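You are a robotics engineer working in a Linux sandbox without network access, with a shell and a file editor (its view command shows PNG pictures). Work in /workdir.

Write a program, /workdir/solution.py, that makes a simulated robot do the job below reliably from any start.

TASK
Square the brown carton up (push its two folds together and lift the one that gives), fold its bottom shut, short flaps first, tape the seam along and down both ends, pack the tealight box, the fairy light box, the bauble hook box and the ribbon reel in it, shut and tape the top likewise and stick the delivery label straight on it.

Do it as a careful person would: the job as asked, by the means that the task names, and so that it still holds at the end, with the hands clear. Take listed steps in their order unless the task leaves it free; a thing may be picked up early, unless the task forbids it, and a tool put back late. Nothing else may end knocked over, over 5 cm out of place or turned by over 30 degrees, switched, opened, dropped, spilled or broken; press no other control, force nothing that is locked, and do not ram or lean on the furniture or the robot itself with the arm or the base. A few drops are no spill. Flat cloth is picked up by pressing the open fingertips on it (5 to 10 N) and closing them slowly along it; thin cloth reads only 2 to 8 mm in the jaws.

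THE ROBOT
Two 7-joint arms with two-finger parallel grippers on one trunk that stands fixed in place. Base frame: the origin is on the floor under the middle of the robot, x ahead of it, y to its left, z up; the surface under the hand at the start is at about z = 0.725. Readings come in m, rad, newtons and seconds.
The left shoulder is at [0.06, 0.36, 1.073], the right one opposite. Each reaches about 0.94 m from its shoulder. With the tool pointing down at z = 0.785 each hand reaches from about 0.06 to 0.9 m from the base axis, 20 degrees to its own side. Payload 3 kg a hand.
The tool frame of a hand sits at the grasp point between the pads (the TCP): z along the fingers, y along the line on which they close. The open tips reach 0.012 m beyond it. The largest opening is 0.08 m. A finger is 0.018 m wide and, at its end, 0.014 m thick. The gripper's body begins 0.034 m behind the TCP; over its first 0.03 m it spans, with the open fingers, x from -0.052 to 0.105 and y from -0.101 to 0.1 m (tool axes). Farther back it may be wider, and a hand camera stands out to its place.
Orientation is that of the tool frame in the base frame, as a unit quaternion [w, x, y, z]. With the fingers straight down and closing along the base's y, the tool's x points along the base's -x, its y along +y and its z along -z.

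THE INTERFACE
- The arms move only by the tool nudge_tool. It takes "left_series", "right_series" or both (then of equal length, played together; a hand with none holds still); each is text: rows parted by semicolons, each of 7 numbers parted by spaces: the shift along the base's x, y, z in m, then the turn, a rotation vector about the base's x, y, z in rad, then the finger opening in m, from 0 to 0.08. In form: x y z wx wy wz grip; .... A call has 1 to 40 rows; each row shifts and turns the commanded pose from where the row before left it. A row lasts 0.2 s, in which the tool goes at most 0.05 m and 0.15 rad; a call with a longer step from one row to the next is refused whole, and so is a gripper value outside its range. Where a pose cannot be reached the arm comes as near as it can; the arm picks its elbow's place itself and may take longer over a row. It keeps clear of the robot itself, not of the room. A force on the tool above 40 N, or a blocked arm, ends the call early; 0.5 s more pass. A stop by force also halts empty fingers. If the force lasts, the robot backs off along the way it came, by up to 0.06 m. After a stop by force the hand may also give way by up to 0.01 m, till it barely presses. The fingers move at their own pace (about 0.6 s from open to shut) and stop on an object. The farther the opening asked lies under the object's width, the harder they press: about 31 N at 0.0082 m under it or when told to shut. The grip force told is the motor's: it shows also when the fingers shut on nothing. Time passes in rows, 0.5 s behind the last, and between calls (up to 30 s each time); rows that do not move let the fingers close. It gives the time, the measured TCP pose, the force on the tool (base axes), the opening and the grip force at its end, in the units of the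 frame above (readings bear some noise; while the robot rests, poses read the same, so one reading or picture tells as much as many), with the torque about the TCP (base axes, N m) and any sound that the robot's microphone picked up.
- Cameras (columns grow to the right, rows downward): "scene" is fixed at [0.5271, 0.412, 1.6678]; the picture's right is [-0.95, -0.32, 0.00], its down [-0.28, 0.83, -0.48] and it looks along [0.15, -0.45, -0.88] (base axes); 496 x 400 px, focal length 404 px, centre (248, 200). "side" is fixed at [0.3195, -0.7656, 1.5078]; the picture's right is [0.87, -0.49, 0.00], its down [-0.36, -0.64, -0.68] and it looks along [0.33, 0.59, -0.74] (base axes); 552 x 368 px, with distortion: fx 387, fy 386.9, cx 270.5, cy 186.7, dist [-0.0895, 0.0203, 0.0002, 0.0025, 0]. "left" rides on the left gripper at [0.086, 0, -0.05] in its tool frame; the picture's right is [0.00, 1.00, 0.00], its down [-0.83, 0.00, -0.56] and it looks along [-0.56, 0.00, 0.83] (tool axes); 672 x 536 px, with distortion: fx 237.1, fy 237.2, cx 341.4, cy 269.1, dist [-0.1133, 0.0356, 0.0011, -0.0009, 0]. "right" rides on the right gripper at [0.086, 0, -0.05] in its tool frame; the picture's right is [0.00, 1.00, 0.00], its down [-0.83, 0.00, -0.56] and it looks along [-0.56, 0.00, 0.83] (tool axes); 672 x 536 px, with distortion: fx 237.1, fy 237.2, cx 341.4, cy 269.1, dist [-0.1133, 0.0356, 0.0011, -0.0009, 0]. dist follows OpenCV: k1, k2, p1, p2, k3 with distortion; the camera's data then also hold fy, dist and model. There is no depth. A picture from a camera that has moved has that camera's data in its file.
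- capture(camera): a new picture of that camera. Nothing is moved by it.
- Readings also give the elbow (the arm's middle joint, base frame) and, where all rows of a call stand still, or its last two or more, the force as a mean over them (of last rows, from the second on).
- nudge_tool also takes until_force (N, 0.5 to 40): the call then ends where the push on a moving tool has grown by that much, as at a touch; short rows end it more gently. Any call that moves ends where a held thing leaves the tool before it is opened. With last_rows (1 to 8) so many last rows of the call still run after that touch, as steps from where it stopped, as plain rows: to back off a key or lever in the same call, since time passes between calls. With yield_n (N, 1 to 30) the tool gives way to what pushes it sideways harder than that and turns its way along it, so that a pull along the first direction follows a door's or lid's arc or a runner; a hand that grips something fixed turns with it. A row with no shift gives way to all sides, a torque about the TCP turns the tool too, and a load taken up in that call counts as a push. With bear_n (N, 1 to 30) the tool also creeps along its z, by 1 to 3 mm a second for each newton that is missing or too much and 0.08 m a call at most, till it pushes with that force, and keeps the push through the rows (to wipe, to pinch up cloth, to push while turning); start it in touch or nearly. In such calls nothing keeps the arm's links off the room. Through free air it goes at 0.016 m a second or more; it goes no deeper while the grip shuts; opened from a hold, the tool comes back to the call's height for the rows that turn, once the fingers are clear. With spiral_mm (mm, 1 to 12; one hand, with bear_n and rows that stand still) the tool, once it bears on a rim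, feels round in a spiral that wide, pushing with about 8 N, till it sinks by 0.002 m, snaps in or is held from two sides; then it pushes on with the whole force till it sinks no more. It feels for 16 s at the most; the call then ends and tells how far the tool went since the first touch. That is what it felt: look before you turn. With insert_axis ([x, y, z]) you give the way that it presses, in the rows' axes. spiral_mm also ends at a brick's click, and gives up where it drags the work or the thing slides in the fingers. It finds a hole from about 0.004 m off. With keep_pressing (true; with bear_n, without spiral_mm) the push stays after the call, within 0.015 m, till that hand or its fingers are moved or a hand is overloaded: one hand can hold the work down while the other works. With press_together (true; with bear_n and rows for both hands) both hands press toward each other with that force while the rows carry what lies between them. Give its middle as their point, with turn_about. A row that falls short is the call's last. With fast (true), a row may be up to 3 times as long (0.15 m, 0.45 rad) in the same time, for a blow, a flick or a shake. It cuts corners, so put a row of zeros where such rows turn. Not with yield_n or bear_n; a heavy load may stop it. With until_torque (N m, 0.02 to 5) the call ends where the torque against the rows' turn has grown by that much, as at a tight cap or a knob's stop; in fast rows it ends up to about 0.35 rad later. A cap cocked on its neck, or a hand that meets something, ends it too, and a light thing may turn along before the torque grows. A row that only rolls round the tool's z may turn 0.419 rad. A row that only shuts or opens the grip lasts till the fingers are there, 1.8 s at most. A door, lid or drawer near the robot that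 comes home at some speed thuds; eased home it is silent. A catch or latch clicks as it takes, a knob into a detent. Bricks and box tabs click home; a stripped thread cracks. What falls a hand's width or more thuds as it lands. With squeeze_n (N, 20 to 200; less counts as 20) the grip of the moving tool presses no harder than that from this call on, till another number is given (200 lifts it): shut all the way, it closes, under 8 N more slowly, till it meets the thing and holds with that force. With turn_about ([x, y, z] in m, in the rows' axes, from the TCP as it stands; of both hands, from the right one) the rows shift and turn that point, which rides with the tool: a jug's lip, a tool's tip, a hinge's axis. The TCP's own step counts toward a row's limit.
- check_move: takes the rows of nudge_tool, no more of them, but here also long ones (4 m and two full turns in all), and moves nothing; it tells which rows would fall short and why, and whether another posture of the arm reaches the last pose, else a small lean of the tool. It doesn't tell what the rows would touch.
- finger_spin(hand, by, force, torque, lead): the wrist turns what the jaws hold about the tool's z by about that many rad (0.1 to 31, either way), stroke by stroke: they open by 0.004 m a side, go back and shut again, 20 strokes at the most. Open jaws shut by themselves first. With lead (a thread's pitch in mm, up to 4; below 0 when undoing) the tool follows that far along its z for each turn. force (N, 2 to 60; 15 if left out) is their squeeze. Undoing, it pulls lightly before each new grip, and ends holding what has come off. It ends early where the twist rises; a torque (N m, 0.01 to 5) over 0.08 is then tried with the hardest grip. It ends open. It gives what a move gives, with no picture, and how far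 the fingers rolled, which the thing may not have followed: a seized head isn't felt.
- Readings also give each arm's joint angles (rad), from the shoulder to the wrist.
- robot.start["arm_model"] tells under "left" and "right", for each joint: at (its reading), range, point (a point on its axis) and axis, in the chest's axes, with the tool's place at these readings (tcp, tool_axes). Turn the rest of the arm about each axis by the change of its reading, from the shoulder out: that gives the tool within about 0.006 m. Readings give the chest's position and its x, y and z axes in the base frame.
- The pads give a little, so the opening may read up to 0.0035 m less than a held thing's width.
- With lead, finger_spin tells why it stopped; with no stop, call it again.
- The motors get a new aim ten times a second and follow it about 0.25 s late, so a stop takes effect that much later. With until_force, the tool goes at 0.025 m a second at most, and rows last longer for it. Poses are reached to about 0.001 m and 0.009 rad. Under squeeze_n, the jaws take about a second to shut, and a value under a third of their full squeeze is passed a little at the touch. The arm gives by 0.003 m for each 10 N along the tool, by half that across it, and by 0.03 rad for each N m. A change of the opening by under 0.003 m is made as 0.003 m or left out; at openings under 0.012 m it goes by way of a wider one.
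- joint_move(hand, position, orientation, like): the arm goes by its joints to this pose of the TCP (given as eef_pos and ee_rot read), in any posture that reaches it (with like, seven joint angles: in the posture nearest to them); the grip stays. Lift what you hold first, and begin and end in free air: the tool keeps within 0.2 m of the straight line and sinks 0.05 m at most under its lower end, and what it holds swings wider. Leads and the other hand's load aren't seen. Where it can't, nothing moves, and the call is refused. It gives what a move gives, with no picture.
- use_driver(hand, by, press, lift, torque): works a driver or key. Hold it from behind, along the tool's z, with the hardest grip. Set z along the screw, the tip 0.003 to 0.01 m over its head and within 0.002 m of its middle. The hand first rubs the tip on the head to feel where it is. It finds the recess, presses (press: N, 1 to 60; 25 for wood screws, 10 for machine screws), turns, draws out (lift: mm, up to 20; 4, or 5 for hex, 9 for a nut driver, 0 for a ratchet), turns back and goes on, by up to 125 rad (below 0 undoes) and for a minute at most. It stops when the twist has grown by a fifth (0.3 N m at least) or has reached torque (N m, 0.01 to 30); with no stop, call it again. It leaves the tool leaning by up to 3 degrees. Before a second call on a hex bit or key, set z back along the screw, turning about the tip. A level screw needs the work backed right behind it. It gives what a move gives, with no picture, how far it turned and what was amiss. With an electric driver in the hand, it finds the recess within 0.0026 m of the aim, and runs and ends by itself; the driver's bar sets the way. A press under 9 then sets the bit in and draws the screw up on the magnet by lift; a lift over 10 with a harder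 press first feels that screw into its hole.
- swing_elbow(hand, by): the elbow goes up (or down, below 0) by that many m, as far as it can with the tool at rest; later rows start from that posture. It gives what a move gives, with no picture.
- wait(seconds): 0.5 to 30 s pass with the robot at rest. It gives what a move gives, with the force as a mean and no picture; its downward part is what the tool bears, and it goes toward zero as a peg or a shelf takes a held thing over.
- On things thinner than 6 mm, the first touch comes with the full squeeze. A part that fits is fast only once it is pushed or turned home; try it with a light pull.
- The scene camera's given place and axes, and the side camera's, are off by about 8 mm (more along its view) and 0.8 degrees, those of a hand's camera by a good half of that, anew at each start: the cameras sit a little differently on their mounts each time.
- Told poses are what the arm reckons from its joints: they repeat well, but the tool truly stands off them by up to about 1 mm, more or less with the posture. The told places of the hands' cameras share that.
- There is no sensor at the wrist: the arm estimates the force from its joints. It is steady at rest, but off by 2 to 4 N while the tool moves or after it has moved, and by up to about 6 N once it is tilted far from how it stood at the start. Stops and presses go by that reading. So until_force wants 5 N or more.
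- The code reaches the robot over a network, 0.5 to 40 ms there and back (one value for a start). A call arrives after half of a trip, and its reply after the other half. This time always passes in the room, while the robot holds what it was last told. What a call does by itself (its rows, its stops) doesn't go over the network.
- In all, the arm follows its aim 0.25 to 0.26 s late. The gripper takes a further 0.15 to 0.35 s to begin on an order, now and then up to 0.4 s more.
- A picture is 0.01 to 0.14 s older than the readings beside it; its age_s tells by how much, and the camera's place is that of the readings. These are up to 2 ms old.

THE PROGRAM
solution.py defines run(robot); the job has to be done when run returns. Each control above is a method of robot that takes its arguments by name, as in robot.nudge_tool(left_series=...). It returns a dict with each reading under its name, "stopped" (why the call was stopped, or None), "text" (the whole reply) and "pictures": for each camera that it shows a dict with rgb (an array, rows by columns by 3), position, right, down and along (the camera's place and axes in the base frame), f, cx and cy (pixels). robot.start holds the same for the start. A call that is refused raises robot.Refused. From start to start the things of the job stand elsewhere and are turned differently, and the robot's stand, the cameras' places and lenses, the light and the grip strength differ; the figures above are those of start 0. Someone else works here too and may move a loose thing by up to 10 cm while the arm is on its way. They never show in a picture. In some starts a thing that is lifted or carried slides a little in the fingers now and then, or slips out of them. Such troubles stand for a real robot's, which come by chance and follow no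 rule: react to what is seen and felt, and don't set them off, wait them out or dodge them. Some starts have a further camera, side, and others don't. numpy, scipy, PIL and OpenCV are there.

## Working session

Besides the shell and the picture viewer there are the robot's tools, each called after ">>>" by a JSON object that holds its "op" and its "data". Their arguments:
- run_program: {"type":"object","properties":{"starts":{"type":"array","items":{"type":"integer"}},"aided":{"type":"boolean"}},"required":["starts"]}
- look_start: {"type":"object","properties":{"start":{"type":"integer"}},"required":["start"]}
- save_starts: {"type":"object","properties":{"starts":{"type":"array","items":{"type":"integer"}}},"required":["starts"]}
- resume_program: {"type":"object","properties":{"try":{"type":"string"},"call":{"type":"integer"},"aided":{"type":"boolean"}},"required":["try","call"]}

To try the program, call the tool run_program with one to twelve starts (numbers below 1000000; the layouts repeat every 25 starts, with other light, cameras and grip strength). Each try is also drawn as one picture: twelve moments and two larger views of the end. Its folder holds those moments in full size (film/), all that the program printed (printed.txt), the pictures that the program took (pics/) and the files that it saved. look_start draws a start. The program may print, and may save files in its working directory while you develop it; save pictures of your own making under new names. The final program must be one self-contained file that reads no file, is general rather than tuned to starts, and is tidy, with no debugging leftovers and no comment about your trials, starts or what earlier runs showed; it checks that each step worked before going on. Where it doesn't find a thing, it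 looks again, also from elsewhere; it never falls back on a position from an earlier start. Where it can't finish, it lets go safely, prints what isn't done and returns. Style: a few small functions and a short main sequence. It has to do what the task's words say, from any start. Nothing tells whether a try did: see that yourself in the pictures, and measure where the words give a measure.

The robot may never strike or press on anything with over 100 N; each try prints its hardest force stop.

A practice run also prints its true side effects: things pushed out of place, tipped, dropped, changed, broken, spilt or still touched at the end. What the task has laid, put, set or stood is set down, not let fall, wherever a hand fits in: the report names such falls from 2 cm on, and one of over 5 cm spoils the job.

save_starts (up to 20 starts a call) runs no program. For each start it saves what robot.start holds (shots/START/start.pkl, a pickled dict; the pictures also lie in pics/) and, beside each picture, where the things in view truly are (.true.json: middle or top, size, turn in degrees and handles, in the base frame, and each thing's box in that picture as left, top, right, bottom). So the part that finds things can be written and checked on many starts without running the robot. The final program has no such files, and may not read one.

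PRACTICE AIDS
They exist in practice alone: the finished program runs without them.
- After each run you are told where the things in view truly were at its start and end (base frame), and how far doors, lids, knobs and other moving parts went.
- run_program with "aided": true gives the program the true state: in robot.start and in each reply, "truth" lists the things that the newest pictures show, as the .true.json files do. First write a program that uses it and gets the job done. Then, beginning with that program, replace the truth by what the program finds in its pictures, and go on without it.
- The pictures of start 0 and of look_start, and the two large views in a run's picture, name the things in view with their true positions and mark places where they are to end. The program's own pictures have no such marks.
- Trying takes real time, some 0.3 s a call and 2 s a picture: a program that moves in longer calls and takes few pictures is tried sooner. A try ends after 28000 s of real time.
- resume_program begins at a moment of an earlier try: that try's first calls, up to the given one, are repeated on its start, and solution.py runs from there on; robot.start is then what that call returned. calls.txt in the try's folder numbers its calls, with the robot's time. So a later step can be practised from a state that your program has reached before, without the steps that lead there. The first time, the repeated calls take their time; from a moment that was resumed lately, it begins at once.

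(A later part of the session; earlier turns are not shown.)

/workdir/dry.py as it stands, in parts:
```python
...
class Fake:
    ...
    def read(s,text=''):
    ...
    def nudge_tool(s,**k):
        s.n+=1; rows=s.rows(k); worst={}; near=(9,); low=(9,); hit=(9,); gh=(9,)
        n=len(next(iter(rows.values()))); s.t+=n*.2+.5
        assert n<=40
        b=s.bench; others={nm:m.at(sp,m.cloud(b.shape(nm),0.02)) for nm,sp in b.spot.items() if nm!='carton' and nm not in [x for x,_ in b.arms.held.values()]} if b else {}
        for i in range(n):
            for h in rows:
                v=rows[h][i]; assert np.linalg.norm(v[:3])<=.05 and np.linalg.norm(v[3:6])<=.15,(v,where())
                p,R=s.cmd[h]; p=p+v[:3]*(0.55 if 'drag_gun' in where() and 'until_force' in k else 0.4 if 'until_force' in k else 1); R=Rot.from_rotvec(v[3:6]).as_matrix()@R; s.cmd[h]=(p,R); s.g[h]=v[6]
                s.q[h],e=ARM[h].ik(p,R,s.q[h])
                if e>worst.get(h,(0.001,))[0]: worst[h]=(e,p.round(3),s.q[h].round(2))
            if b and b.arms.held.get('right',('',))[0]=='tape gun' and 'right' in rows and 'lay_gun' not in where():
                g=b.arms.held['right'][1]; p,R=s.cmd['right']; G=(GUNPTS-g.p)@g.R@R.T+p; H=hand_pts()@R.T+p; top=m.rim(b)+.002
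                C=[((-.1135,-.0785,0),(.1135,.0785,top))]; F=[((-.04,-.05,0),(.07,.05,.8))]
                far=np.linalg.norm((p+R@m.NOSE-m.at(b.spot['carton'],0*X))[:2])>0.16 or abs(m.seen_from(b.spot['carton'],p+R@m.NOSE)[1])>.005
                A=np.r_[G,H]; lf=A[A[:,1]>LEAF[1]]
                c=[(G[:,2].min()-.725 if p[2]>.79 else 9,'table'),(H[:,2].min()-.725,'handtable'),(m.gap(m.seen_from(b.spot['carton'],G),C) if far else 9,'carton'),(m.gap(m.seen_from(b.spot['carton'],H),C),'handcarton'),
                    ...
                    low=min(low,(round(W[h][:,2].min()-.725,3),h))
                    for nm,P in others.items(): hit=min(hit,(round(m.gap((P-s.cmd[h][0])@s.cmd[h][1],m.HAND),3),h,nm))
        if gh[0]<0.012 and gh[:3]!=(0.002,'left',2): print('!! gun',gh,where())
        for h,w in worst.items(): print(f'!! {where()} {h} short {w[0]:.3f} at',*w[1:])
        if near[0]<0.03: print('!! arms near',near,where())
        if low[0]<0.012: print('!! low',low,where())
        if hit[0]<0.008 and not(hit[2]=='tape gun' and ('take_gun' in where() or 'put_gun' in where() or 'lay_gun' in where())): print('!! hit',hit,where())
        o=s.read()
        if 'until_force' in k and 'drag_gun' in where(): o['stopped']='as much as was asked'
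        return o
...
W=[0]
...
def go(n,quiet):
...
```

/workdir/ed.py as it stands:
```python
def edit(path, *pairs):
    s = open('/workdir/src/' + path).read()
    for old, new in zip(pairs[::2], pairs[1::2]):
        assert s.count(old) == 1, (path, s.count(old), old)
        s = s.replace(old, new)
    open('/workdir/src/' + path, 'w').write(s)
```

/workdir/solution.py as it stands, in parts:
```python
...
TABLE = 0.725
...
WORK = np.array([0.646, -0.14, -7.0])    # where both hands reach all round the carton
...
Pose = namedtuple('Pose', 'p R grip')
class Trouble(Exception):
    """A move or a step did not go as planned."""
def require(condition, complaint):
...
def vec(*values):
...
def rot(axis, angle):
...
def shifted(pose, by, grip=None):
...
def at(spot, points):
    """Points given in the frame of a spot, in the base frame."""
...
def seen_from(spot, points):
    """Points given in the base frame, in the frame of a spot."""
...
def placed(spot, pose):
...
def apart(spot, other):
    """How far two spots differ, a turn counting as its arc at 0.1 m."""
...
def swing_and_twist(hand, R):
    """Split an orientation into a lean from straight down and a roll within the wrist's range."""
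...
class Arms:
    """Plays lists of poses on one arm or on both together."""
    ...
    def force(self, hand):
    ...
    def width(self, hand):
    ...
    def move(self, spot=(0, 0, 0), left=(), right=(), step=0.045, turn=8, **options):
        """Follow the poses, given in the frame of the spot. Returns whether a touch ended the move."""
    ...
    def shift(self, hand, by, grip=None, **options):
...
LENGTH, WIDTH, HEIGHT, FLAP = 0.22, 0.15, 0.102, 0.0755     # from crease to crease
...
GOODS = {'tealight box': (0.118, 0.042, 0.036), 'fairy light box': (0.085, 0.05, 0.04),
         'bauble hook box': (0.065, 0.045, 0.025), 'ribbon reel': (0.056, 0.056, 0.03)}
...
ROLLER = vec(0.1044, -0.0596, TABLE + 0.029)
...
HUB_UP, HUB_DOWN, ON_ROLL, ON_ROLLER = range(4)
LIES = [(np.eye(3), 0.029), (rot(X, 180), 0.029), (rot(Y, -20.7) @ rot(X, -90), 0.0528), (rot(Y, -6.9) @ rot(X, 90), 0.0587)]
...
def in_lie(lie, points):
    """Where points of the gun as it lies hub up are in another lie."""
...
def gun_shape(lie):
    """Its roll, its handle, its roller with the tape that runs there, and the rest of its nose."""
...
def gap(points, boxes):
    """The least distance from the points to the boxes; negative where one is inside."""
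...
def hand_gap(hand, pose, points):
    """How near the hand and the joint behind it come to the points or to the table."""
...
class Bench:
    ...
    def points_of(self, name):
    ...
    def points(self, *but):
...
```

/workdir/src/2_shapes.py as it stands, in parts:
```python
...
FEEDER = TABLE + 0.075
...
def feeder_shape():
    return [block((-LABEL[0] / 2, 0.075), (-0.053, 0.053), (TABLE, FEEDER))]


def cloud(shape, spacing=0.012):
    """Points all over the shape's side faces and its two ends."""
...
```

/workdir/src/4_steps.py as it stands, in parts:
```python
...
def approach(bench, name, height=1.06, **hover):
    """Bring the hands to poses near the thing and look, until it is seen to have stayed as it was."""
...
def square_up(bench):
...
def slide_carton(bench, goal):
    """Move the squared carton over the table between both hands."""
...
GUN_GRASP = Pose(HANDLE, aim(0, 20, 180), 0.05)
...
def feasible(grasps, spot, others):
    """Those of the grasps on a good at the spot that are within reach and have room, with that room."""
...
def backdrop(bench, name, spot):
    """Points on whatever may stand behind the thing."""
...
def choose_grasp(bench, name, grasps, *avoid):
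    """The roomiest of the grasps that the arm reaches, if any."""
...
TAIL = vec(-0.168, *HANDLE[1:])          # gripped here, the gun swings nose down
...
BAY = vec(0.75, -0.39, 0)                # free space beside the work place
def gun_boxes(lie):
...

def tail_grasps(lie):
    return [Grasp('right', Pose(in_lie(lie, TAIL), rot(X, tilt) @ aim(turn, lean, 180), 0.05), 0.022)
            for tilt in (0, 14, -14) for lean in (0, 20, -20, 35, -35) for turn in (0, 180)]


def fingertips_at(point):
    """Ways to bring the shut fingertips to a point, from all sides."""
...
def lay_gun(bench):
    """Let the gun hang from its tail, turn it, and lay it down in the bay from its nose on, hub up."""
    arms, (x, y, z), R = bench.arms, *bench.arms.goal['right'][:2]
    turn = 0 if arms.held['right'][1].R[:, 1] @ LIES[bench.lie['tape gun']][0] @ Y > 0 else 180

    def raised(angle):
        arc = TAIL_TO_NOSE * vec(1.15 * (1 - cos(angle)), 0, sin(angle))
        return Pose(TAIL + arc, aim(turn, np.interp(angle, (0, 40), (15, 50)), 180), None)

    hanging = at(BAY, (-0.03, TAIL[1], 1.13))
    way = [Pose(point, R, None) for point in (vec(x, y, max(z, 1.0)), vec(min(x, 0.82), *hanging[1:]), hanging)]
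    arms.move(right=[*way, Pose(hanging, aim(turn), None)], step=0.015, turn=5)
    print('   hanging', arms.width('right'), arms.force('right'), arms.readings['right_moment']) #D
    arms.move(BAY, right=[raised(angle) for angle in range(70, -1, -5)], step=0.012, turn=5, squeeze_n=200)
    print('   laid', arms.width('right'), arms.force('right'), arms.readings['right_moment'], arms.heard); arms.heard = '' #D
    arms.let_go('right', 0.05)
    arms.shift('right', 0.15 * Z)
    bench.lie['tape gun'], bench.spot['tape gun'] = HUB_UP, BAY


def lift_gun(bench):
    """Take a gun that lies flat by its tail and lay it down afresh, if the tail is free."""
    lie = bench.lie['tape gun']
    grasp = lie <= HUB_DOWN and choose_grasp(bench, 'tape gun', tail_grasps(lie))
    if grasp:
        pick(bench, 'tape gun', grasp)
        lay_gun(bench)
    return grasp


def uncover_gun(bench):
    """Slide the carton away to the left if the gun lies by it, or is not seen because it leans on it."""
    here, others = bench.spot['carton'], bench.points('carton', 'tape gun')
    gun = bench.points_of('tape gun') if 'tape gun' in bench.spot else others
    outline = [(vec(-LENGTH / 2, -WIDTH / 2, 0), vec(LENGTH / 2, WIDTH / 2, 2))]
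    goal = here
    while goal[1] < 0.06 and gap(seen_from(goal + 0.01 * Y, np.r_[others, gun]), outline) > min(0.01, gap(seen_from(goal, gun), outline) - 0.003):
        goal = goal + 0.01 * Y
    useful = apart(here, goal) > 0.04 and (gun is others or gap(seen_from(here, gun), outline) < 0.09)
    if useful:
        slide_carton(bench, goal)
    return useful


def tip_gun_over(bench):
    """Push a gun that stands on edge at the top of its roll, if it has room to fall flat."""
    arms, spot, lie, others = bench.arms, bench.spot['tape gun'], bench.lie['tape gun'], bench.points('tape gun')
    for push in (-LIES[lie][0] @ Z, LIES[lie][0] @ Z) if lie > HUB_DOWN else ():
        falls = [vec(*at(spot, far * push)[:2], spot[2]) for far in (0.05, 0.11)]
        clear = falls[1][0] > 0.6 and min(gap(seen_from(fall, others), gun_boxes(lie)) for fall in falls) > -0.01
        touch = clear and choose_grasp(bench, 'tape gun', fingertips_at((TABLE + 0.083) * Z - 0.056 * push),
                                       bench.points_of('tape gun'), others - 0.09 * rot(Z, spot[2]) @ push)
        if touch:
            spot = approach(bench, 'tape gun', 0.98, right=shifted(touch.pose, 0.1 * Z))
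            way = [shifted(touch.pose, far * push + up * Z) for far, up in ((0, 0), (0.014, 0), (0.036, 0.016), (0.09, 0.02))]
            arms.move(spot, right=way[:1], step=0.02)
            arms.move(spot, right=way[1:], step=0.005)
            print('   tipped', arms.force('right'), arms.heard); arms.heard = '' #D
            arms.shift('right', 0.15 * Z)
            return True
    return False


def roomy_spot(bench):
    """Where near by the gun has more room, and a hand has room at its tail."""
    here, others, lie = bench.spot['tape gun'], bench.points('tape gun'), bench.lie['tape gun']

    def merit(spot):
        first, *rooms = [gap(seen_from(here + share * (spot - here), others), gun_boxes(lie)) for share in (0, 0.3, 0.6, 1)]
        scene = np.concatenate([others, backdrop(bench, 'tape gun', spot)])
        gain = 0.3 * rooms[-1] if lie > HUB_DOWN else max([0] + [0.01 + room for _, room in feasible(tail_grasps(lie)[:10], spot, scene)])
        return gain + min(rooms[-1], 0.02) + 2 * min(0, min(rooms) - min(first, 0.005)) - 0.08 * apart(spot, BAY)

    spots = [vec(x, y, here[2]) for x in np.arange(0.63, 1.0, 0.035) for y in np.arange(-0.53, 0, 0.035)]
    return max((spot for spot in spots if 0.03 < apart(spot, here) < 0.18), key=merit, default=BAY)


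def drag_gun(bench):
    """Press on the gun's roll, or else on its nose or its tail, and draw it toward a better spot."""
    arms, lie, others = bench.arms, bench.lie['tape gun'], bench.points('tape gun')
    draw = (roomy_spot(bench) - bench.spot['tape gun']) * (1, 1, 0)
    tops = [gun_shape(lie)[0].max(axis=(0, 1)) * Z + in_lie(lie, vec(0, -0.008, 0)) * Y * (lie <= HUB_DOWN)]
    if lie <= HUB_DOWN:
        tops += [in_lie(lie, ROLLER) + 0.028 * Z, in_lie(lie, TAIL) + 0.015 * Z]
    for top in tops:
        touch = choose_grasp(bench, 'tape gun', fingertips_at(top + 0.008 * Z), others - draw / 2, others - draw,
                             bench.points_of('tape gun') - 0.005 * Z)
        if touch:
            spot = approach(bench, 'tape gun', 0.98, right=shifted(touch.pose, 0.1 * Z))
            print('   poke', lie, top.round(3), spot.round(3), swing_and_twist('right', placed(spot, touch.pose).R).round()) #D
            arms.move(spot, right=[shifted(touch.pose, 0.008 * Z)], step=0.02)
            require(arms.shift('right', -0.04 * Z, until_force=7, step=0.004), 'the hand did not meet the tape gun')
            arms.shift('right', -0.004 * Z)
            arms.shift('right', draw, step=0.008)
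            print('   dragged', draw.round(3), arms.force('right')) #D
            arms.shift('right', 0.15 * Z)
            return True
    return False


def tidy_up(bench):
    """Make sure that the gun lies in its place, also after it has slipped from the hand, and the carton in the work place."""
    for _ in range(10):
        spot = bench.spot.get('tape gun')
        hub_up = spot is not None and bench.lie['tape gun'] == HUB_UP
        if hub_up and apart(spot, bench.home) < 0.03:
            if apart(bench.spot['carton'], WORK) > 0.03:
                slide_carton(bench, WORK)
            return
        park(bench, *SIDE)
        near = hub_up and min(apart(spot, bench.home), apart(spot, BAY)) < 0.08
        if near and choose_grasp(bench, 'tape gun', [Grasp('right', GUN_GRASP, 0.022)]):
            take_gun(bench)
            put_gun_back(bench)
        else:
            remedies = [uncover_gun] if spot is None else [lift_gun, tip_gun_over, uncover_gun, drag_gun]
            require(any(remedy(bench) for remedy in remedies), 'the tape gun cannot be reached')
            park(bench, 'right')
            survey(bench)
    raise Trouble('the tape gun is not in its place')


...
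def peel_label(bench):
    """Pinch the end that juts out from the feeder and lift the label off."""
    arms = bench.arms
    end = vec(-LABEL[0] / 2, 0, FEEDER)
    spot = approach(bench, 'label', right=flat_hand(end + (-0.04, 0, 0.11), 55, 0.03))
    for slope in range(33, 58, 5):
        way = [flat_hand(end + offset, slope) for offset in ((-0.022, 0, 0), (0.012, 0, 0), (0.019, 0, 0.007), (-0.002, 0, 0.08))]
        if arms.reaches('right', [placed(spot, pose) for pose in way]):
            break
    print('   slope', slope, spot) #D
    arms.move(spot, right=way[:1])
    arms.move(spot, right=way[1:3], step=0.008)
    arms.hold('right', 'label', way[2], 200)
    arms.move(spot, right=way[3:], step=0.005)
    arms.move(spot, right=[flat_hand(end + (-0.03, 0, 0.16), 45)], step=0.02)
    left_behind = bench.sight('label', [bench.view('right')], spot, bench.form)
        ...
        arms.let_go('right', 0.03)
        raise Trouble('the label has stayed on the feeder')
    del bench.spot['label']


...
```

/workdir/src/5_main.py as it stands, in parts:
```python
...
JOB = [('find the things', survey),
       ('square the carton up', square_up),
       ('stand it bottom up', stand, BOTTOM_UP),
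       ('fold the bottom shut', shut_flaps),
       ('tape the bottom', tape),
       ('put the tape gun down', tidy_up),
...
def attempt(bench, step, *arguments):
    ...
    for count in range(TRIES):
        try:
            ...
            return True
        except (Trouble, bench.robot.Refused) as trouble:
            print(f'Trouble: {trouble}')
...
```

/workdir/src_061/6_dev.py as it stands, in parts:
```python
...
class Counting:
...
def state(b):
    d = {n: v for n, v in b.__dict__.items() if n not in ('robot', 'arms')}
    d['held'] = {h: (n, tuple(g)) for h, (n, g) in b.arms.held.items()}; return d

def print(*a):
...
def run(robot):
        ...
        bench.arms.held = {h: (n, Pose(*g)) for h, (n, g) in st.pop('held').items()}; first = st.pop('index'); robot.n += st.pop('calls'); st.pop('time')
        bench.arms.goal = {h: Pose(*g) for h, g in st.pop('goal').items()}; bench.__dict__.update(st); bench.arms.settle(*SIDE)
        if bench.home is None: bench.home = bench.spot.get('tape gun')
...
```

```bash
cd /workdir && python3 - <<'E'
from ed import edit
s=open('src/4_steps.py').read()
a=s.index('def uncover_gun(bench):'); b=s.index('def tip_gun_over(bench):')
s=s[:a]+'''def uncover_gun(bench):
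    """Slide the carton away to the left if the gun lies by it, or is not seen because it leans on it."""
    here, others = bench.spot['carton'], bench.points('carton')
    outline = [((-LENGTH / 2, -WIDTH / 2, 0), (LENGTH / 2, WIDTH / 2, 2))]
    if 'tape gun' in bench.spot and gap(seen_from(here, bench.points_of('tape gun')), outline) > 0.09:
        return False
    least = min(0.01, gap(seen_from(here, others), outline) - 0.003)
    spots = (vec(*at(here, far * Y)[:2], here[2]) for far in np.arange(0, 0.05 - here[1], 0.01))
    free = list(itertools.takewhile(lambda spot: gap(seen_from(spot, others), outline) > least, spots))
    if len(free) > 4:
        slide_carton(bench, free[-1])
    return len(free) > 4


'''+s[b:]
open('src/4_steps.py','w').write(s)
edit('4_steps.py',
'''    tops = [gun_shape(lie)[0].max(axis=(0, 1)) * Z + in_lie(lie, vec(0, -0.008, 0)) * Y * (lie <= HUB_DOWN)]
    if lie <= HUB_DOWN:
        tops += [in_lie(lie, ROLLER) + 0.028 * Z, in_lie(lie, TAIL) + 0.015 * Z]
    for top in tops:
''','''    roll, handle, _, nose = gun_shape(lie)
    for point, part in [(vec(0, -0.008, TAIL[2]), roll), (ROLLER, nose), (TAIL, handle)][:1 if lie > HUB_DOWN else 3]:
        top = vec(*in_lie(lie, point)[:2], part[..., 2].max())
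''',
'''        raise Trouble('the label has stayed on the feeder')
    del bench.spot['label']
''','''        raise Trouble('the label has stayed on the feeder')
''')
edit('5_main.py','except (Trouble, bench.robot.Refused) as trouble','except (Trouble, ValueError, bench.robot.Refused) as trouble')
edit('6_dev.py',"    d['held'] = ","    d['lie'] = dict(b.lie); d['lost'] = set(b.arms.lost); d['held'] = ",
"        bench.arms.goal = {h: Pose(*g)","        bench.arms.lost = st.pop('lost', set())\n        if not isinstance(st['lie'], dict): st['lie'] = {**bench.lie, 'tape gun': st['lie']}\n        bench.arms.goal = {h: Pose(*g)")
E
cat > dev/x_slip.py <<'E'

P_GUN, P_GOOD, MAX_GUN, MAX_GOOD, SEED = 0.6, 0.5, 2, 4, 0
import random
_hold, _get = Arms.hold, Counting.__getattr__
INJ = {'due': None, 'gun': 0, 'good': 0, 'rnd': None}
def hold(arms, hand, name, grasp, squeeze):
    _hold(arms, hand, name, grasp, squeeze)
    rnd = INJ['rnd'] = INJ['rnd'] or random.Random(round(arms.robot.start['left_eef_pos'][0] * 1e4) + SEED); INJ['due'] = None
    callers = [f.name for f in traceback.extract_stack()]
    if grasp is GUN_GRASP and 'tidy_up' not in callers and INJ['gun'] < MAX_GUN and rnd.random() < P_GUN: INJ['due'] = [hand, rnd.randrange(8, 31), 'gun']
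    if name in GOODS and 'put_in' in callers and INJ['good'] < MAX_GOOD and rnd.random() < P_GOOD: INJ['due'] = [hand, rnd.randrange(3, 24), 'good']
def get(s, k):
    f = _get(s, k)
    if k != 'nudge_tool': return f
    def nudge(**a):
        due = INJ['due']
        if not due or due[0] not in s.bench.arms.held or due[0] + '_series' not in a: return f(**a)
        key = due[0] + '_series'; rows = a[key].split(';')
        if len(rows) < due[1]:
            due[1] -= len(rows); return f(**a)
        n = due[1]; INJ['due'] = None; INJ[due[2]] += 1; w = min(0.08, s.bench.arms.width(due[0]) + 0.012)
        cut = {h: v.split(';')[:n + 1] for h, v in a.items() if h.endswith('_series')}
        cut[key] = cut[key][:n - 1] + [' '.join(r.split()[:6] + [str(w)]) for r in cut[key][n - 1:]]
        r = f(**{h: ';'.join(v) for h, v in cut.items()}); r = _get(s, 'wait')(seconds=0.5)
        print('INJECT', s.bench.arms.held[due[0]][0], np.round(r[due[0] + '_eef_pos'], 3), r['time'])
        r = dict(f(**{key: '0 0 0 0 0 0 0'})); r['stopped'] = 'the held thing left the tool'; return r
    return nudge
Arms.hold, Counting.__getattr__ = hold, get
E
cat > dgun.py <<'E'
"""dry test of the gun recovery: dgun.py layout stance lie,x,y,yaw ..."""
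import sys,time,numpy as np
import dry; from dry import m
np.set_printoptions(suppress=True,precision=3,linewidth=200)
n=int(sys.argv[1]); stance=int(sys.argv[2]); V=m.vec; G='tape gun'
cases=[V(*map(float,a.split(','))) for a in sys.argv[3:]]
def exp(b):
    if stance==2: m.square_up(b)
    else: [b.spot.pop(k,0) for k in m.GOODS]
    b.stance=stance; b.form=V(0,89,89,50,50)
    m.survey=lambda b:None
    dg,tg,sc=m.drag_gun,m.tip_gun_over,m.slide_carton
    def drag(b):
        goal=m.roomy_spot(b); r=dg(b); print('  drag',r,b.spot[G],goal)
        if r: b.spot[G]=goal
        return r
    def tipo(b):
        r=tg(b); s=b.spot[G]
        if r:
            d=b.arms.goal['right'].p-V(*s[:2],0); d[2]=0; d/=np.linalg.norm(d); up=d@m.rot(m.Z,s[2])@m.LIES[b.lie[G]][0]@m.Z<0
            b.spot[G]=s+0.085*d; b.lie[G]=0 if up else 1; print('  tip',b.lie[G],b.spot[G])
        return r
    lg=m.lay_gun
    def lay(b): print('  lay',b.lie[G],m.swing_and_twist('right',b.arms.goal['right'].R).round()); lg(b)
    def slide(b,g): print('  slide',g); sc(b,g)
    m.drag_gun,m.tip_gun_over,m.lay_gun,m.slide_carton=drag,tipo,lay,slide
    dry.W[0]=0.022
    for c in cases:
        b.spot['carton']=m.WORK.copy(); b.lie[G],b.spot[G]=int(c[0]),c[1:]; t=time.time(); print('CASE',c)
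        try: m.tidy_up(b)
        except m.Trouble as e: print('  TROUBLE',e)
        print('  s',round(time.time()-t))
m.JOB[1:]=[('x',exp)]
dry.go(n,True)
E
sed -i "s/'until_force' in k and 'drag_gun' in where()/'until_force' in k and 'drag_gun' in where()/; s/0.55 if 'drag_gun'/0.4 if 'drag_gun'/" dry.py
cat src/[1-5]_*.py > solution.py; (timeout 550 python3 dgun.py 3 2 1,0.874,-0.407,165 1,1.053,-0.351,-28 1,0.819,-0.272,-75 0,0.893,-0.089,-169 1,0.792,-0.306,-136 2>&1 | cut -c1-150 > /tmp/d1.txt &  timeout 550 python3 dgun.py 12 2 2,0.761,-0.34,92 0,0.866,-0.03,-105 2,0.75,-0.29,-170 3,0.85,-0.2,90 2>&1 | cut -c1-150 > /tmp/d2.txt; wait); cat /tmp/d1.txt /tmp/d2.txt
```

```text
   bring fairy light box ('left', array([  0.,  -0.,   0., -94.])) [  0.64   0.22 -94.  ]
   bring bauble hook box ('left', array([ -4., -22.,   0., -10.])) [   0.64    0.34 -100.  ]
!! hit (np.float64(-0.005), 'right', 'tape gun') square_up:982/open_up:963/follow_folds:932
!! hit (np.float64(-0.003), 'right', 'tape gun') square_up:982/open_up:966
CASE [  1.      0.874  -0.407 165.   ]
!! hit (np.float64(0.003), 'right', 'label') tidy_up:1606/<genexpr>:1606/drag_gun:1581
!! hit (np.float64(0.002), 'right', 'label') tidy_up:1606/<genexpr>:1606/drag_gun:1582
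!! hit (np.float64(0.002), 'right', 'label') tidy_up:1606/<genexpr>:1606/drag_gun:1583
  drag True [  0.874  -0.407 165.   ] [  0.735  -0.32  165.   ]
!! hit (np.float64(-0.004), 'right', 'tape gun') tidy_up:1606/<genexpr>:1606/lift_gun:1516/pick:1375
!! hit (np.float64(-0.004), 'right', 'tape gun') tidy_up:1606/<genexpr>:1606/lift_gun:1516/pick:1376/hold:186
!! gun (0.002, 'carton', 0, 2) tidy_up:1606/<genexpr>:1606/lift_gun:1516/pick:1377
  lay 1 [ -9. -34.   0. 165.]
  s 9
CASE [  1.      1.053  -0.351 -28.   ]
!! low (np.float64(0.001), 'right') tidy_up:1606/<genexpr>:1606/drag_gun:1581
!! low (np.float64(-0.003), 'right') tidy_up:1606/<genexpr>:1606/drag_gun:1582
!! low (np.float64(-0.003), 'right') tidy_up:1606/<genexpr>:1606/drag_gun:1583
  drag True [  1.053  -0.351 -28.   ] [  0.91   -0.425 -28.   ]
  lay 1 [  0.  -0.   0. -28.]
  s 11
CASE [  1.      0.819  -0.272 -75.   ]
  slide [ 0.668  0.039 -7.   ]
!! hit (np.float64(0.005), 'right', 'tape gun') tidy_up:1606/<genexpr>:1606/lift_gun:1516/pick:1374/close_in:858
!! hit (np.float64(-0.009), 'right', 'tape gun') tidy_up:1606/<genexpr>:1606/lift_gun:1516/pick:1375
!! hit (np.float64(-0.009), 'right', 'tape gun') tidy_up:1606/<genexpr>:1606/lift_gun:1516/pick:1376/hold:186
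  lay 1 [ 23.  -8.   0. 107.]
  slide [ 0.646 -0.14  -7.   ]
  s 2
CASE [   0.       0.893   -0.089 -169.   ]
  drag False [   0.893   -0.089 -169.   ] [   0.91   -0.25 -169.  ]
  TROUBLE the tape gun cannot be reached
  s 6
CASE [   1.       0.792   -0.306 -136.   ]
  slide [ 0.668  0.039 -7.   ]
  drag True [   0.792   -0.306 -136.   ] [   0.7    -0.39 -136.  ]
!! hit (np.float64(0.006), 'right', 'tape gun') tidy_up:1606/<genexpr>:1606/lift_gun:1516/pick:1374/close_in:858
!! hit (np.float64(-0.01), 'right', 'tape gun') tidy_up:1606/<genexpr>:1606/lift_gun:1516/pick:1375
!! hit (np.float64(-0.01), 'right', 'tape gun') tidy_up:1606/<genexpr>:1606/lift_gun:1516/pick:1376/hold:186
  lay 1 [ 14. -14.   0.  44.]
  slide [ 0.646 -0.14  -7.   ]
  s 12
start 3 done 154 calls 450 s
   bring fairy light box ('left', array([  17.,  -18.,    0., -136.])) [   0.7    0.2 -121. ]
   bring bauble hook box ('right', array([ 19., -30.,   0., 212.])) None
!! hit (np.float64(0.007), 'right', 'tape gun') square_up:982/open_up:963/follow_folds:932
!! hit (np.float64(0.007), 'right', 'tape gun') square_up:982/open_up:966
CASE [ 2.     0.761 -0.34  92.   ]
!! hit (np.float64(-0.01), 'right', 'tape gun') tidy_up:1606/<genexpr>:1606/tip_gun_over:1547
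  tip 0 [ 0.846 -0.344 92.   ]
  drag True [ 0.846 -0.344 92.   ] [ 0.77 -0.32 92.  ]
  lay 0 [-20.  -1.   0.  92.]
!! gun (0.005, 'feeder', 4, 6) tidy_up:1603/put_gun_back:1212
  s 23
CASE [   0.       0.866   -0.03  -105.   ]
  slide [ 0.668  0.039 -7.   ]
  drag True [   0.866   -0.03  -105.   ] [   0.945   -0.18  -105.   ]
!! tidy_up:1607/park:791 right short 0.012 at [ 0.86  -0.267  1.06 ] [ 0.01  1.02  0.2   0.55 -0.01  1.52 -1.2 ]
  drag True [   0.945   -0.18  -105.   ] [   0.84   -0.32 -105.  ]
!! hit (np.float64(0.007), 'right', 'tape gun') tidy_up:1606/<genexpr>:1606/lift_gun:1516/pick:1374/close_in:858
!! hit (np.float64(-0.009), 'right', 'tape gun') tidy_up:1606/<genexpr>:1606/lift_gun:1516/pick:1375
!! hit (np.float64(-0.009), 'right', 'tape gun') tidy_up:1606/<genexpr>:1606/lift_gun:1516/pick:1376/hold:186
  lay 0 [ 16. -18.   0.  77.]
!! gun (0.005, 'feeder', 4, 6) tidy_up:1603/put_gun_back:1212
  slide [ 0.646 -0.14  -7.   ]
  s 12
CASE [   2.      0.75   -0.29 -170.  ]
  slide [ 0.668  0.039 -7.   ]
!! hit (np.float64(-0.005), 'right', 'tape gun') tidy_up:1606/<genexpr>:1606/uncover_gun:1531/slide_carton:1003
!! hit (np.float64(-0.005), 'right', 'tape gun') tidy_up:1606/<genexpr>:1606/uncover_gun:1531/slide_carton:1004
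!! hit (np.float64(-0.009), 'right', 'tape gun') tidy_up:1606/<genexpr>:1606/uncover_gun:1531/slide_carton:1006
!! hit (np.float64(-0.013), 'right', 'tape gun') tidy_up:1606/<genexpr>:1606/tip_gun_over:1547
  tip 0 [   0.735   -0.206 -170.   ]
!! hit (np.float64(-0.004), 'right', 'tape gun') tidy_up:1606/<genexpr>:1606/lift_gun:1516/pick:1375
!! hit (np.float64(-0.004), 'right', 'tape gun') tidy_up:1606/<genexpr>:1606/lift_gun:1516/pick:1376/hold:186
  lay 0 [  6. -34.   0. 190.]
!! gun (0.005, 'feeder', 4, 6) tidy_up:1603/put_gun_back:1212
  slide [ 0.646 -0.14  -7.   ]
  s 8
CASE [ 3.    0.85 -0.2  90.  ]
  slide [ 0.668  0.039 -7.   ]
!! hit (np.float64(0.007), 'right', 'tape gun') tidy_up:1606/<genexpr>:1606/tip_gun_over:1546
  tip 0 [ 0.765 -0.2   90.   ]
  lay 0 [ 0. -0.  0. 90.]
!! gun (0.005, 'feeder', 4, 6) tidy_up:1603/put_gun_back:1212
  slide [ 0.646 -0.14  -7.   ]
  s 5
start 12 done 222 calls 579 s
```

```bash
cd /workdir && python3 - <<'E'
from ed import edit
edit('2_shapes.py','(-0.053, 0.053), (TABLE, FEEDER))]','(-0.053, 0.053), (TABLE, FEEDER + 0.01))]')
s=open('src/4_steps.py').read()
a=s.index('def drag_gun(bench):'); b=s.index('def tidy_up(bench):')
s=s[:a]+'''def drag_gun(bench):
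    """Press on the gun's roll, or else on its nose or its tail, and draw it toward a better spot."""
    arms, spot, lie, others = bench.arms, bench.spot['tape gun'], bench.lie['tape gun'], bench.points('tape gun')
    draw = (roomy_spot(bench) - spot) * (1, 1, 0)
    roll, _, _, nose = gun_shape(lie)
    tops = [(vec(0, -0.008, TAIL[2]), roll[..., 2].max(), nose), (ROLLER, nose[..., 2].max(), roll), (TAIL, TAIL[2], roll)]
    for point, height, other_part in tops[:1 if lie > HUB_DOWN else 3]:
        touches = fingertips_at(vec(*in_lie(lie, point)[:2], height))
        touch = choose_grasp(bench, 'tape gun', touches, others - draw / 2, others - draw, at(spot, cloud([other_part])))
        if touch:
            spot = approach(bench, 'tape gun', 0.98, right=shifted(touch.pose, 0.11 * Z))
            print('   poke', lie, point.round(3), spot.round(3), swing_and_twist('right', placed(spot, touch.pose).R).round()) #D
            arms.move(spot, right=[shifted(touch.pose, 0.03 * Z)], step=0.02)
            require(arms.shift('right', -0.045 * Z, until_force=7, step=0.004), 'the hand did not meet the tape gun')
            arms.shift('right', -0.004 * Z)
            arms.shift('right', draw, step=0.008)
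            print('   dragged', draw.round(3), arms.force('right')) #D
            arms.shift('right', 0.15 * Z)
            return True
    return False


'''+s[b:]
open('src/4_steps.py','w').write(s)
edit('4_steps.py',
'''    grasp = lie <= HUB_DOWN and choose_grasp(bench, 'tape gun', tail_grasps(lie))
''','''    roll = at(bench.spot['tape gun'], cloud(gun_shape(lie)[:1]))
    grasp = lie <= HUB_DOWN and choose_grasp(bench, 'tape gun', tail_grasps(lie), roll)
''',
'''    here, others = bench.spot['carton'], bench.points('carton')
    outline''','''    here, others = bench.spot['carton'], bench.points('carton', 'tape gun')
    outline''',
'''        scene = np.concatenate([others, backdrop(bench, 'tape gun', spot)])
        gain''','''        scene = np.concatenate([others, backdrop(bench, 'tape gun', spot), at(spot, roll)])
        gain''',
'''bench.lie['tape gun']

    def merit''','''bench.lie['tape gun']
    roll = cloud(gun_shape(lie)[:1])

    def merit''',
'''np.arange(0.63, 1.0, 0.035) for y''','''np.arange(0.63, max(0.86, here[0] - 0.05), 0.035) for y''')
E
sed -i "s/0.4 if 'drag_gun'/0.6 if 'drag_gun'/" dry.py
cat src/[1-5]_*.py > solution.py; (timeout 550 python3 dgun.py 3 2 1,0.874,-0.407,165 1,1.053,-0.351,-28 1,0.819,-0.272,-75 0,0.893,-0.089,-169 1,0.792,-0.306,-136 2>&1 | cut -c1-150 > /tmp/d1.txt &  timeout 550 python3 dgun.py 9 4 2,0.761,-0.34,92 0,0.866,-0.03,-105 1,0.85,-0.05,-90 1,0.85,-0.15,90 0,0.9,-0.2,175 2>&1 | cut -c1-150 > /tmp/d2.txt; wait); cat /tmp/d1.txt /tmp/d2.txt | sed 's/np.float64//; s/tidy_up:[0-9]*\///; s/<genexpr>:[0-9]*\///'
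```

```text
   bring fairy light box ('left', array([  0.,  -0.,   0., -94.])) [  0.64   0.22 -94.  ]
   bring bauble hook box ('left', array([ -4., -22.,   0., -10.])) [   0.64    0.34 -100.  ]
!! hit ((-0.005), 'right', 'tape gun') square_up:982/open_up:963/follow_folds:932
!! hit ((-0.003), 'right', 'tape gun') square_up:982/open_up:966
CASE [  1.      0.874  -0.407 165.   ]
  drag True [  0.874  -0.407 165.   ] [  0.735  -0.32  165.   ]
!! hit ((-0.004), 'right', 'tape gun') lift_gun:1517/pick:1375
!! hit ((-0.004), 'right', 'tape gun') lift_gun:1517/pick:1376/hold:186
!! gun (0.002, 'carton', 0, 2) lift_gun:1517/pick:1377
  lay 1 [ -9. -34.   0. 165.]
  s 8
CASE [  1.      1.053  -0.351 -28.   ]
  drag False [  1.053  -0.351 -28.   ] [  0.91   -0.425 -28.   ]
  TROUBLE the tape gun cannot be reached
  s 11
CASE [  1.      0.819  -0.272 -75.   ]
  slide [ 0.668  0.039 -7.   ]
  drag True [  0.819  -0.272 -75.   ] [  0.735  -0.355 -75.   ]
  lay 1 [  0.  -0.   0. -75.]
  slide [ 0.646 -0.14  -7.   ]
  s 26
CASE [   0.       0.893   -0.089 -169.   ]
  slide [ 0.668  0.039 -7.   ]
  drag False [   0.893   -0.089 -169.   ] [   0.735   -0.145 -169.   ]
  TROUBLE the tape gun cannot be reached
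  s 6
CASE [   1.       0.792   -0.306 -136.   ]
  slide [ 0.668  0.039 -7.   ]
  drag True [   0.792   -0.306 -136.   ] [   0.665   -0.39  -136.   ]
  lay 1 [ 0. -0.  0. 44.]
  slide [ 0.646 -0.14  -7.   ]
  s 11
start 3 done 152 calls 428 s
CASE [ 2.     0.761 -0.34  92.   ]
!! hit ((-0.013), 'right', 'tape gun') tip_gun_over:1548
  tip 0 [ 0.846 -0.337 92.   ]
  drag True [ 0.846 -0.337 92.   ] [ 0.77  -0.355 92.   ]
  lay 0 [  0.  -0.   0. -88.]
  s 21
CASE [   0.       0.866   -0.03  -105.   ]
  slide [ 0.668  0.039 -7.   ]
  drag True [   0.866   -0.03  -105.   ] [   0.805   -0.18  -105.   ]
  drag True [   0.805   -0.18  -105.   ] [   0.77    -0.355 -105.   ]
  lay 0 [ 0. -0.  0. 75.]
  slide [ 0.646 -0.14  -7.   ]
  s 20
CASE [  1.     0.85  -0.05 -90.  ]
  slide [ 0.668  0.039 -7.   ]
  drag True [  0.85  -0.05 -90.  ] [  0.805  -0.215 -90.   ]
  drag True [  0.805  -0.215 -90.   ] [  0.77  -0.39 -90.  ]
  lay 1 [  0.  -0.   0. -90.]
  slide [ 0.646 -0.14  -7.   ]
  s 25
CASE [ 1.    0.85 -0.15 90.  ]
  lay 1 [ -0. -14.   0.  90.]
  s 1
CASE [  0.    0.9  -0.2 175. ]
  slide [ 0.668  0.039 -7.   ]
  drag True [  0.9  -0.2 175. ] [  0.77  -0.32 175.  ]
  drag True [  0.77  -0.32 175.  ] [  0.7   -0.39 175.  ]
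!! hit ((-0.004), 'right', 'tape gun') lift_gun:1517/pick:1375
!! hit ((-0.004), 'right', 'tape gun') lift_gun:1517/pick:1376/hold:186
  lay 0 [ -3. -35.   0. 175.]
  slide [ 0.646 -0.14  -7.   ]
  s 18
start 9 done 232 calls 588 s
```

```bash
cd /workdir && python3 - <<'E'
from ed import edit
s=open('src/4_steps.py').read()
a=s.index('def roomy_spot(bench):'); b=s.index('def tidy_up(bench):')
s=s[:a]+'''def roomy_spot(bench, touch):
    """Where near by the hand can drag the gun so that it has more room, and its tail too."""
    here, others, lie = bench.spot['tape gun'], bench.points('tape gun'), bench.lie['tape gun']
    body = gun_body(lie)

    def merit(spot):
        way = [here + share * (spot - here) for share in (0, 0.3, 0.6, 1)]
        rooms = [gap(seen_from(place, others), gun_boxes(lie)) for place in way]
        squeeze = min(0, min(rooms) - min(rooms[0], 0.005), *(hand_gap('right', placed(place, touch), others) for place in way))
        grasps = feasible(tail_grasps(lie)[:10], spot, np.concatenate([others, backdrop(bench, 'tape gun', spot), at(spot, body)]))
        gain = 0.3 * rooms[-1] if lie > HUB_DOWN else max([0] + [0.01 + room for _, room in grasps])
        return gain + min(rooms[-1], 0.02) + 3 * squeeze - 0.08 * apart(spot, BAY)

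    spots = [vec(x, y, here[2]) for x in np.arange(0.63, max(0.86, here[0] - 0.05), 0.035) for y in np.arange(-0.53, 0, 0.035)]
    return max((spot for spot in spots if 0.03 < apart(spot, here) < 0.18), key=merit, default=BAY)


def drag_gun(bench):
    """Press on the gun's roll, or else on its nose or its tail, and draw it toward a better spot."""
    arms, lie = bench.arms, bench.lie['tape gun']
    roll, _, _, nose = gun_shape(lie)
    tops = [(vec(0, -0.008, TAIL[2]), roll[..., 2].max(), nose), (ROLLER, nose[..., 2].max(), roll), (TAIL, TAIL[2], roll)]
    for point, height, other_part in tops[:1 if lie > HUB_DOWN else 3]:
        touches = fingertips_at(vec(*in_lie(lie, point)[:2], height))
        touch = choose_grasp(bench, 'tape gun', touches, at(bench.spot['tape gun'], cloud([other_part])))
        if touch:
            spot = approach(bench, 'tape gun', 0.98, right=shifted(touch.pose, 0.11 * Z))
            draw = (roomy_spot(bench, touch.pose) - spot) * (1, 1, 0)
            print('   poke', lie, point.round(3), spot.round(3), swing_and_twist('right', placed(spot, touch.pose).R).round()) #D
            arms.move(spot, right=[shifted(touch.pose, 0.03 * Z)], step=0.02)
            require(arms.shift('right', -0.045 * Z, until_force=7, step=0.004), 'the hand did not meet the tape gun')
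            arms.shift('right', -0.004 * Z)
            arms.shift('right', draw, step=0.008)
            print('   dragged', draw.round(3), arms.force('right')) #D
            arms.shift('right', 0.15 * Z)
            return True
    return False


'''+s[b:]
open('src/4_steps.py','w').write(s)
edit('4_steps.py',
'''    roll = at(bench.spot['tape gun'], cloud(gun_shape(lie)[:1]))
    grasp = lie <= HUB_DOWN and choose_grasp(bench, 'tape gun', tail_grasps(lie), roll)
''','''    grasp = lie <= HUB_DOWN and choose_grasp(bench, 'tape gun', tail_grasps(lie), at(bench.spot['tape gun'], gun_body(lie)))
''',
'''def tail_grasps(lie):''','''def gun_body(lie):
    """Points on all of the gun but its tail."""
    points = cloud(gun_shape(lie))
    return points[points[:, 0] > TAIL[0] + 0.04]


def tail_grasps(lie):''',
'''    """Slide the carton away to the left if the gun lies by it, or is not seen because it leans on it."""''',
'''    """Slide the carton to the left, off a gun that lies behind it or leans on it."""''',
'''    if 'tape gun' in bench.spot and gap(seen_from(here, bench.points_of('tape gun')), outline) > 0.09:
        return False
''','',
'[lift_gun, tip_gun_over, uncover_gun, drag_gun]','[lift_gun, tip_gun_over, drag_gun, uncover_gun]')
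s=open('dgun.py').read()
s=s.replace("""        goal=m.roomy_spot(b); r=dg(b); print('  drag',r,b.spot[G],goal)
        if r: b.spot[G]=goal
""","""        r=dg(b); print('  drag',r,b.spot[G],r and LAST[0])
        if r: b.spot[G]=LAST[0]
""").replace("def exp(b):","LAST=[0]; rs=m.roomy_spot\ndef rs2(*a): LAST[0]=rs(*a); return LAST[0]\nm.roomy_spot=rs2\ndef exp(b):")
open('dgun.py','w').write(s)
E
cat src/[1-5]_*.py > solution.py; (timeout 550 python3 dgun.py 3 2 1,0.874,-0.407,165 1,1.053,-0.351,-28 1,0.819,-0.272,-75 0,0.893,-0.089,-169 1,0.792,-0.306,-136 2>&1 | cut -c1-150 > /tmp/d1.txt &  timeout 550 python3 dgun.py 9 4 2,0.761,-0.34,92 0,0.866,-0.03,-105 1,0.85,-0.05,-90 2,0.75,-0.29,-170 0,0.9,-0.2,175 2>&1 | cut -c1-150 > /tmp/d2.txt; wait); cat /tmp/d1.txt /tmp/d2.txt | sed 's/np.float64//; s/tidy_up:[0-9]*\///; s/<genexpr>:[0-9]*\///'
```

```text
   bring fairy light box ('left', array([  0.,  -0.,   0., -94.])) [  0.64   0.22 -94.  ]
   bring bauble hook box ('left', array([ -4., -22.,   0., -10.])) [   0.64    0.34 -100.  ]
!! hit ((-0.005), 'right', 'tape gun') square_up:982/open_up:963/follow_folds:932
!! hit ((-0.003), 'right', 'tape gun') square_up:982/open_up:966
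CASE [  1.      0.874  -0.407 165.   ]
  drag True [  0.874  -0.407 165.   ] [  0.735  -0.39  165.   ]
  drag True [  0.735  -0.39  165.   ] [  0.63  -0.32 165.  ]
  lay 1 [-14.   4.   0. 165.]
  s 14
CASE [  1.      1.053  -0.351 -28.   ]
  drag False [  1.053  -0.351 -28.   ] False
  slide [ 0.668  0.039 -7.   ]
!! gun (-0.141, 'leaflet', 0, 2) lift_gun:1522/pick:1377
  lay 1 [ -6. -37.   0. 148.]
  slide [ 0.646 -0.14  -7.   ]
  s 2
CASE [  1.      0.819  -0.272 -75.   ]
  drag True [  0.819  -0.272 -75.   ] [  0.84   -0.355 -75.   ]
  drag True [  0.84   -0.355 -75.   ] [  0.84  -0.32 -75.  ]
  drag True [  0.84  -0.32 -75.  ] [  0.84   -0.355 -75.   ]
  drag True [  0.84   -0.355 -75.   ] [  0.84  -0.32 -75.  ]
  drag True [  0.84  -0.32 -75.  ] [  0.84   -0.355 -75.   ]
  drag True [  0.84   -0.355 -75.   ] [  0.84  -0.32 -75.  ]
  drag True [  0.84  -0.32 -75.  ] [  0.84   -0.355 -75.   ]
  drag True [  0.84   -0.355 -75.   ] [  0.84  -0.32 -75.  ]
  drag True [  0.84  -0.32 -75.  ] [  0.84   -0.355 -75.   ]
  drag True [  0.84   -0.355 -75.   ] [  0.84  -0.32 -75.  ]
  TROUBLE the tape gun is not in its place
  s 133
CASE [   0.       0.893   -0.089 -169.   ]
  drag False [   0.893   -0.089 -169.   ] False
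  slide [ 0.668  0.039 -7.   ]
  drag False [   0.893   -0.089 -169.   ] False
  TROUBLE the tape gun cannot be reached
  s 3
CASE [   1.       0.792   -0.306 -136.   ]
  drag True [   0.792   -0.306 -136.   ] [   0.7    -0.39 -136.  ]
!! gun (0.004, 'handcarton', 0, 2) lift_gun:1522/pick:1377
  lay 1 [ 0. -0.  0. 44.]
!! lift_gun:1523/lay_gun:1508 right short 0.004 at [ 0.82  -0.415  1.13 ] [-0.07  0.9  -0.    0.55  0.    1.69 -0.84]
  s 7
start 3 done 213 calls 509 s
CASE [ 2.     0.761 -0.34  92.   ]
!! hit ((-0.013), 'right', 'tape gun') tip_gun_over:1551
  tip 0 [ 0.846 -0.337 92.   ]
  drag True [ 0.846 -0.337 92.   ] [ 0.77  -0.355 92.   ]
  lay 0 [  0.  -0.   0. -88.]
  s 13
CASE [   0.       0.866   -0.03  -105.   ]
!! drag_gun:1589 right short 0.001 at [ 0.853 -0.027  0.788] [ 0.51  1.5  -0.26  0.47 -0.06  0.87  0.83]
  drag True [   0.866   -0.03  -105.   ] [   0.84   -0.18 -105.  ]
  drag True [   0.84   -0.18 -105.  ] [   0.805   -0.355 -105.   ]
  drag True [   0.805   -0.355 -105.   ] [   0.77   -0.46 -105.  ]
  lay 0 [ 0. -0.  0. 75.]
  s 16
CASE [  1.     0.85  -0.05 -90.  ]
  drag False [  0.85  -0.05 -90.  ] False
  slide [ 0.668  0.039 -7.   ]
  drag True [  0.85  -0.05 -90.  ] [  0.805  -0.215 -90.   ]
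  drag True [  0.805  -0.215 -90.   ] [  0.77  -0.39 -90.  ]
  lay 1 [  0.  -0.   0. -90.]
  slide [ 0.646 -0.14  -7.   ]
  s 15
CASE [   2.      0.75   -0.29 -170.  ]
  drag True [   0.75   -0.29 -170.  ] [   0.7     -0.425 -170.   ]
!! hit ((-0.013), 'right', 'tape gun') tip_gun_over:1551
  tip 0 [   0.685   -0.341 -170.   ]
  lay 0 [  3. -20.   0. 190.]
  s 11
CASE [  0.    0.9  -0.2 175. ]
  drag True [  0.9  -0.2 175. ] [  0.84   -0.355 175.   ]
  drag True [  0.84   -0.355 175.   ] [  0.7   -0.39 175.  ]
  lay 0 [ -2. -20.   0. 175.]
  s 8
start 9 done 222 calls 541 s
```

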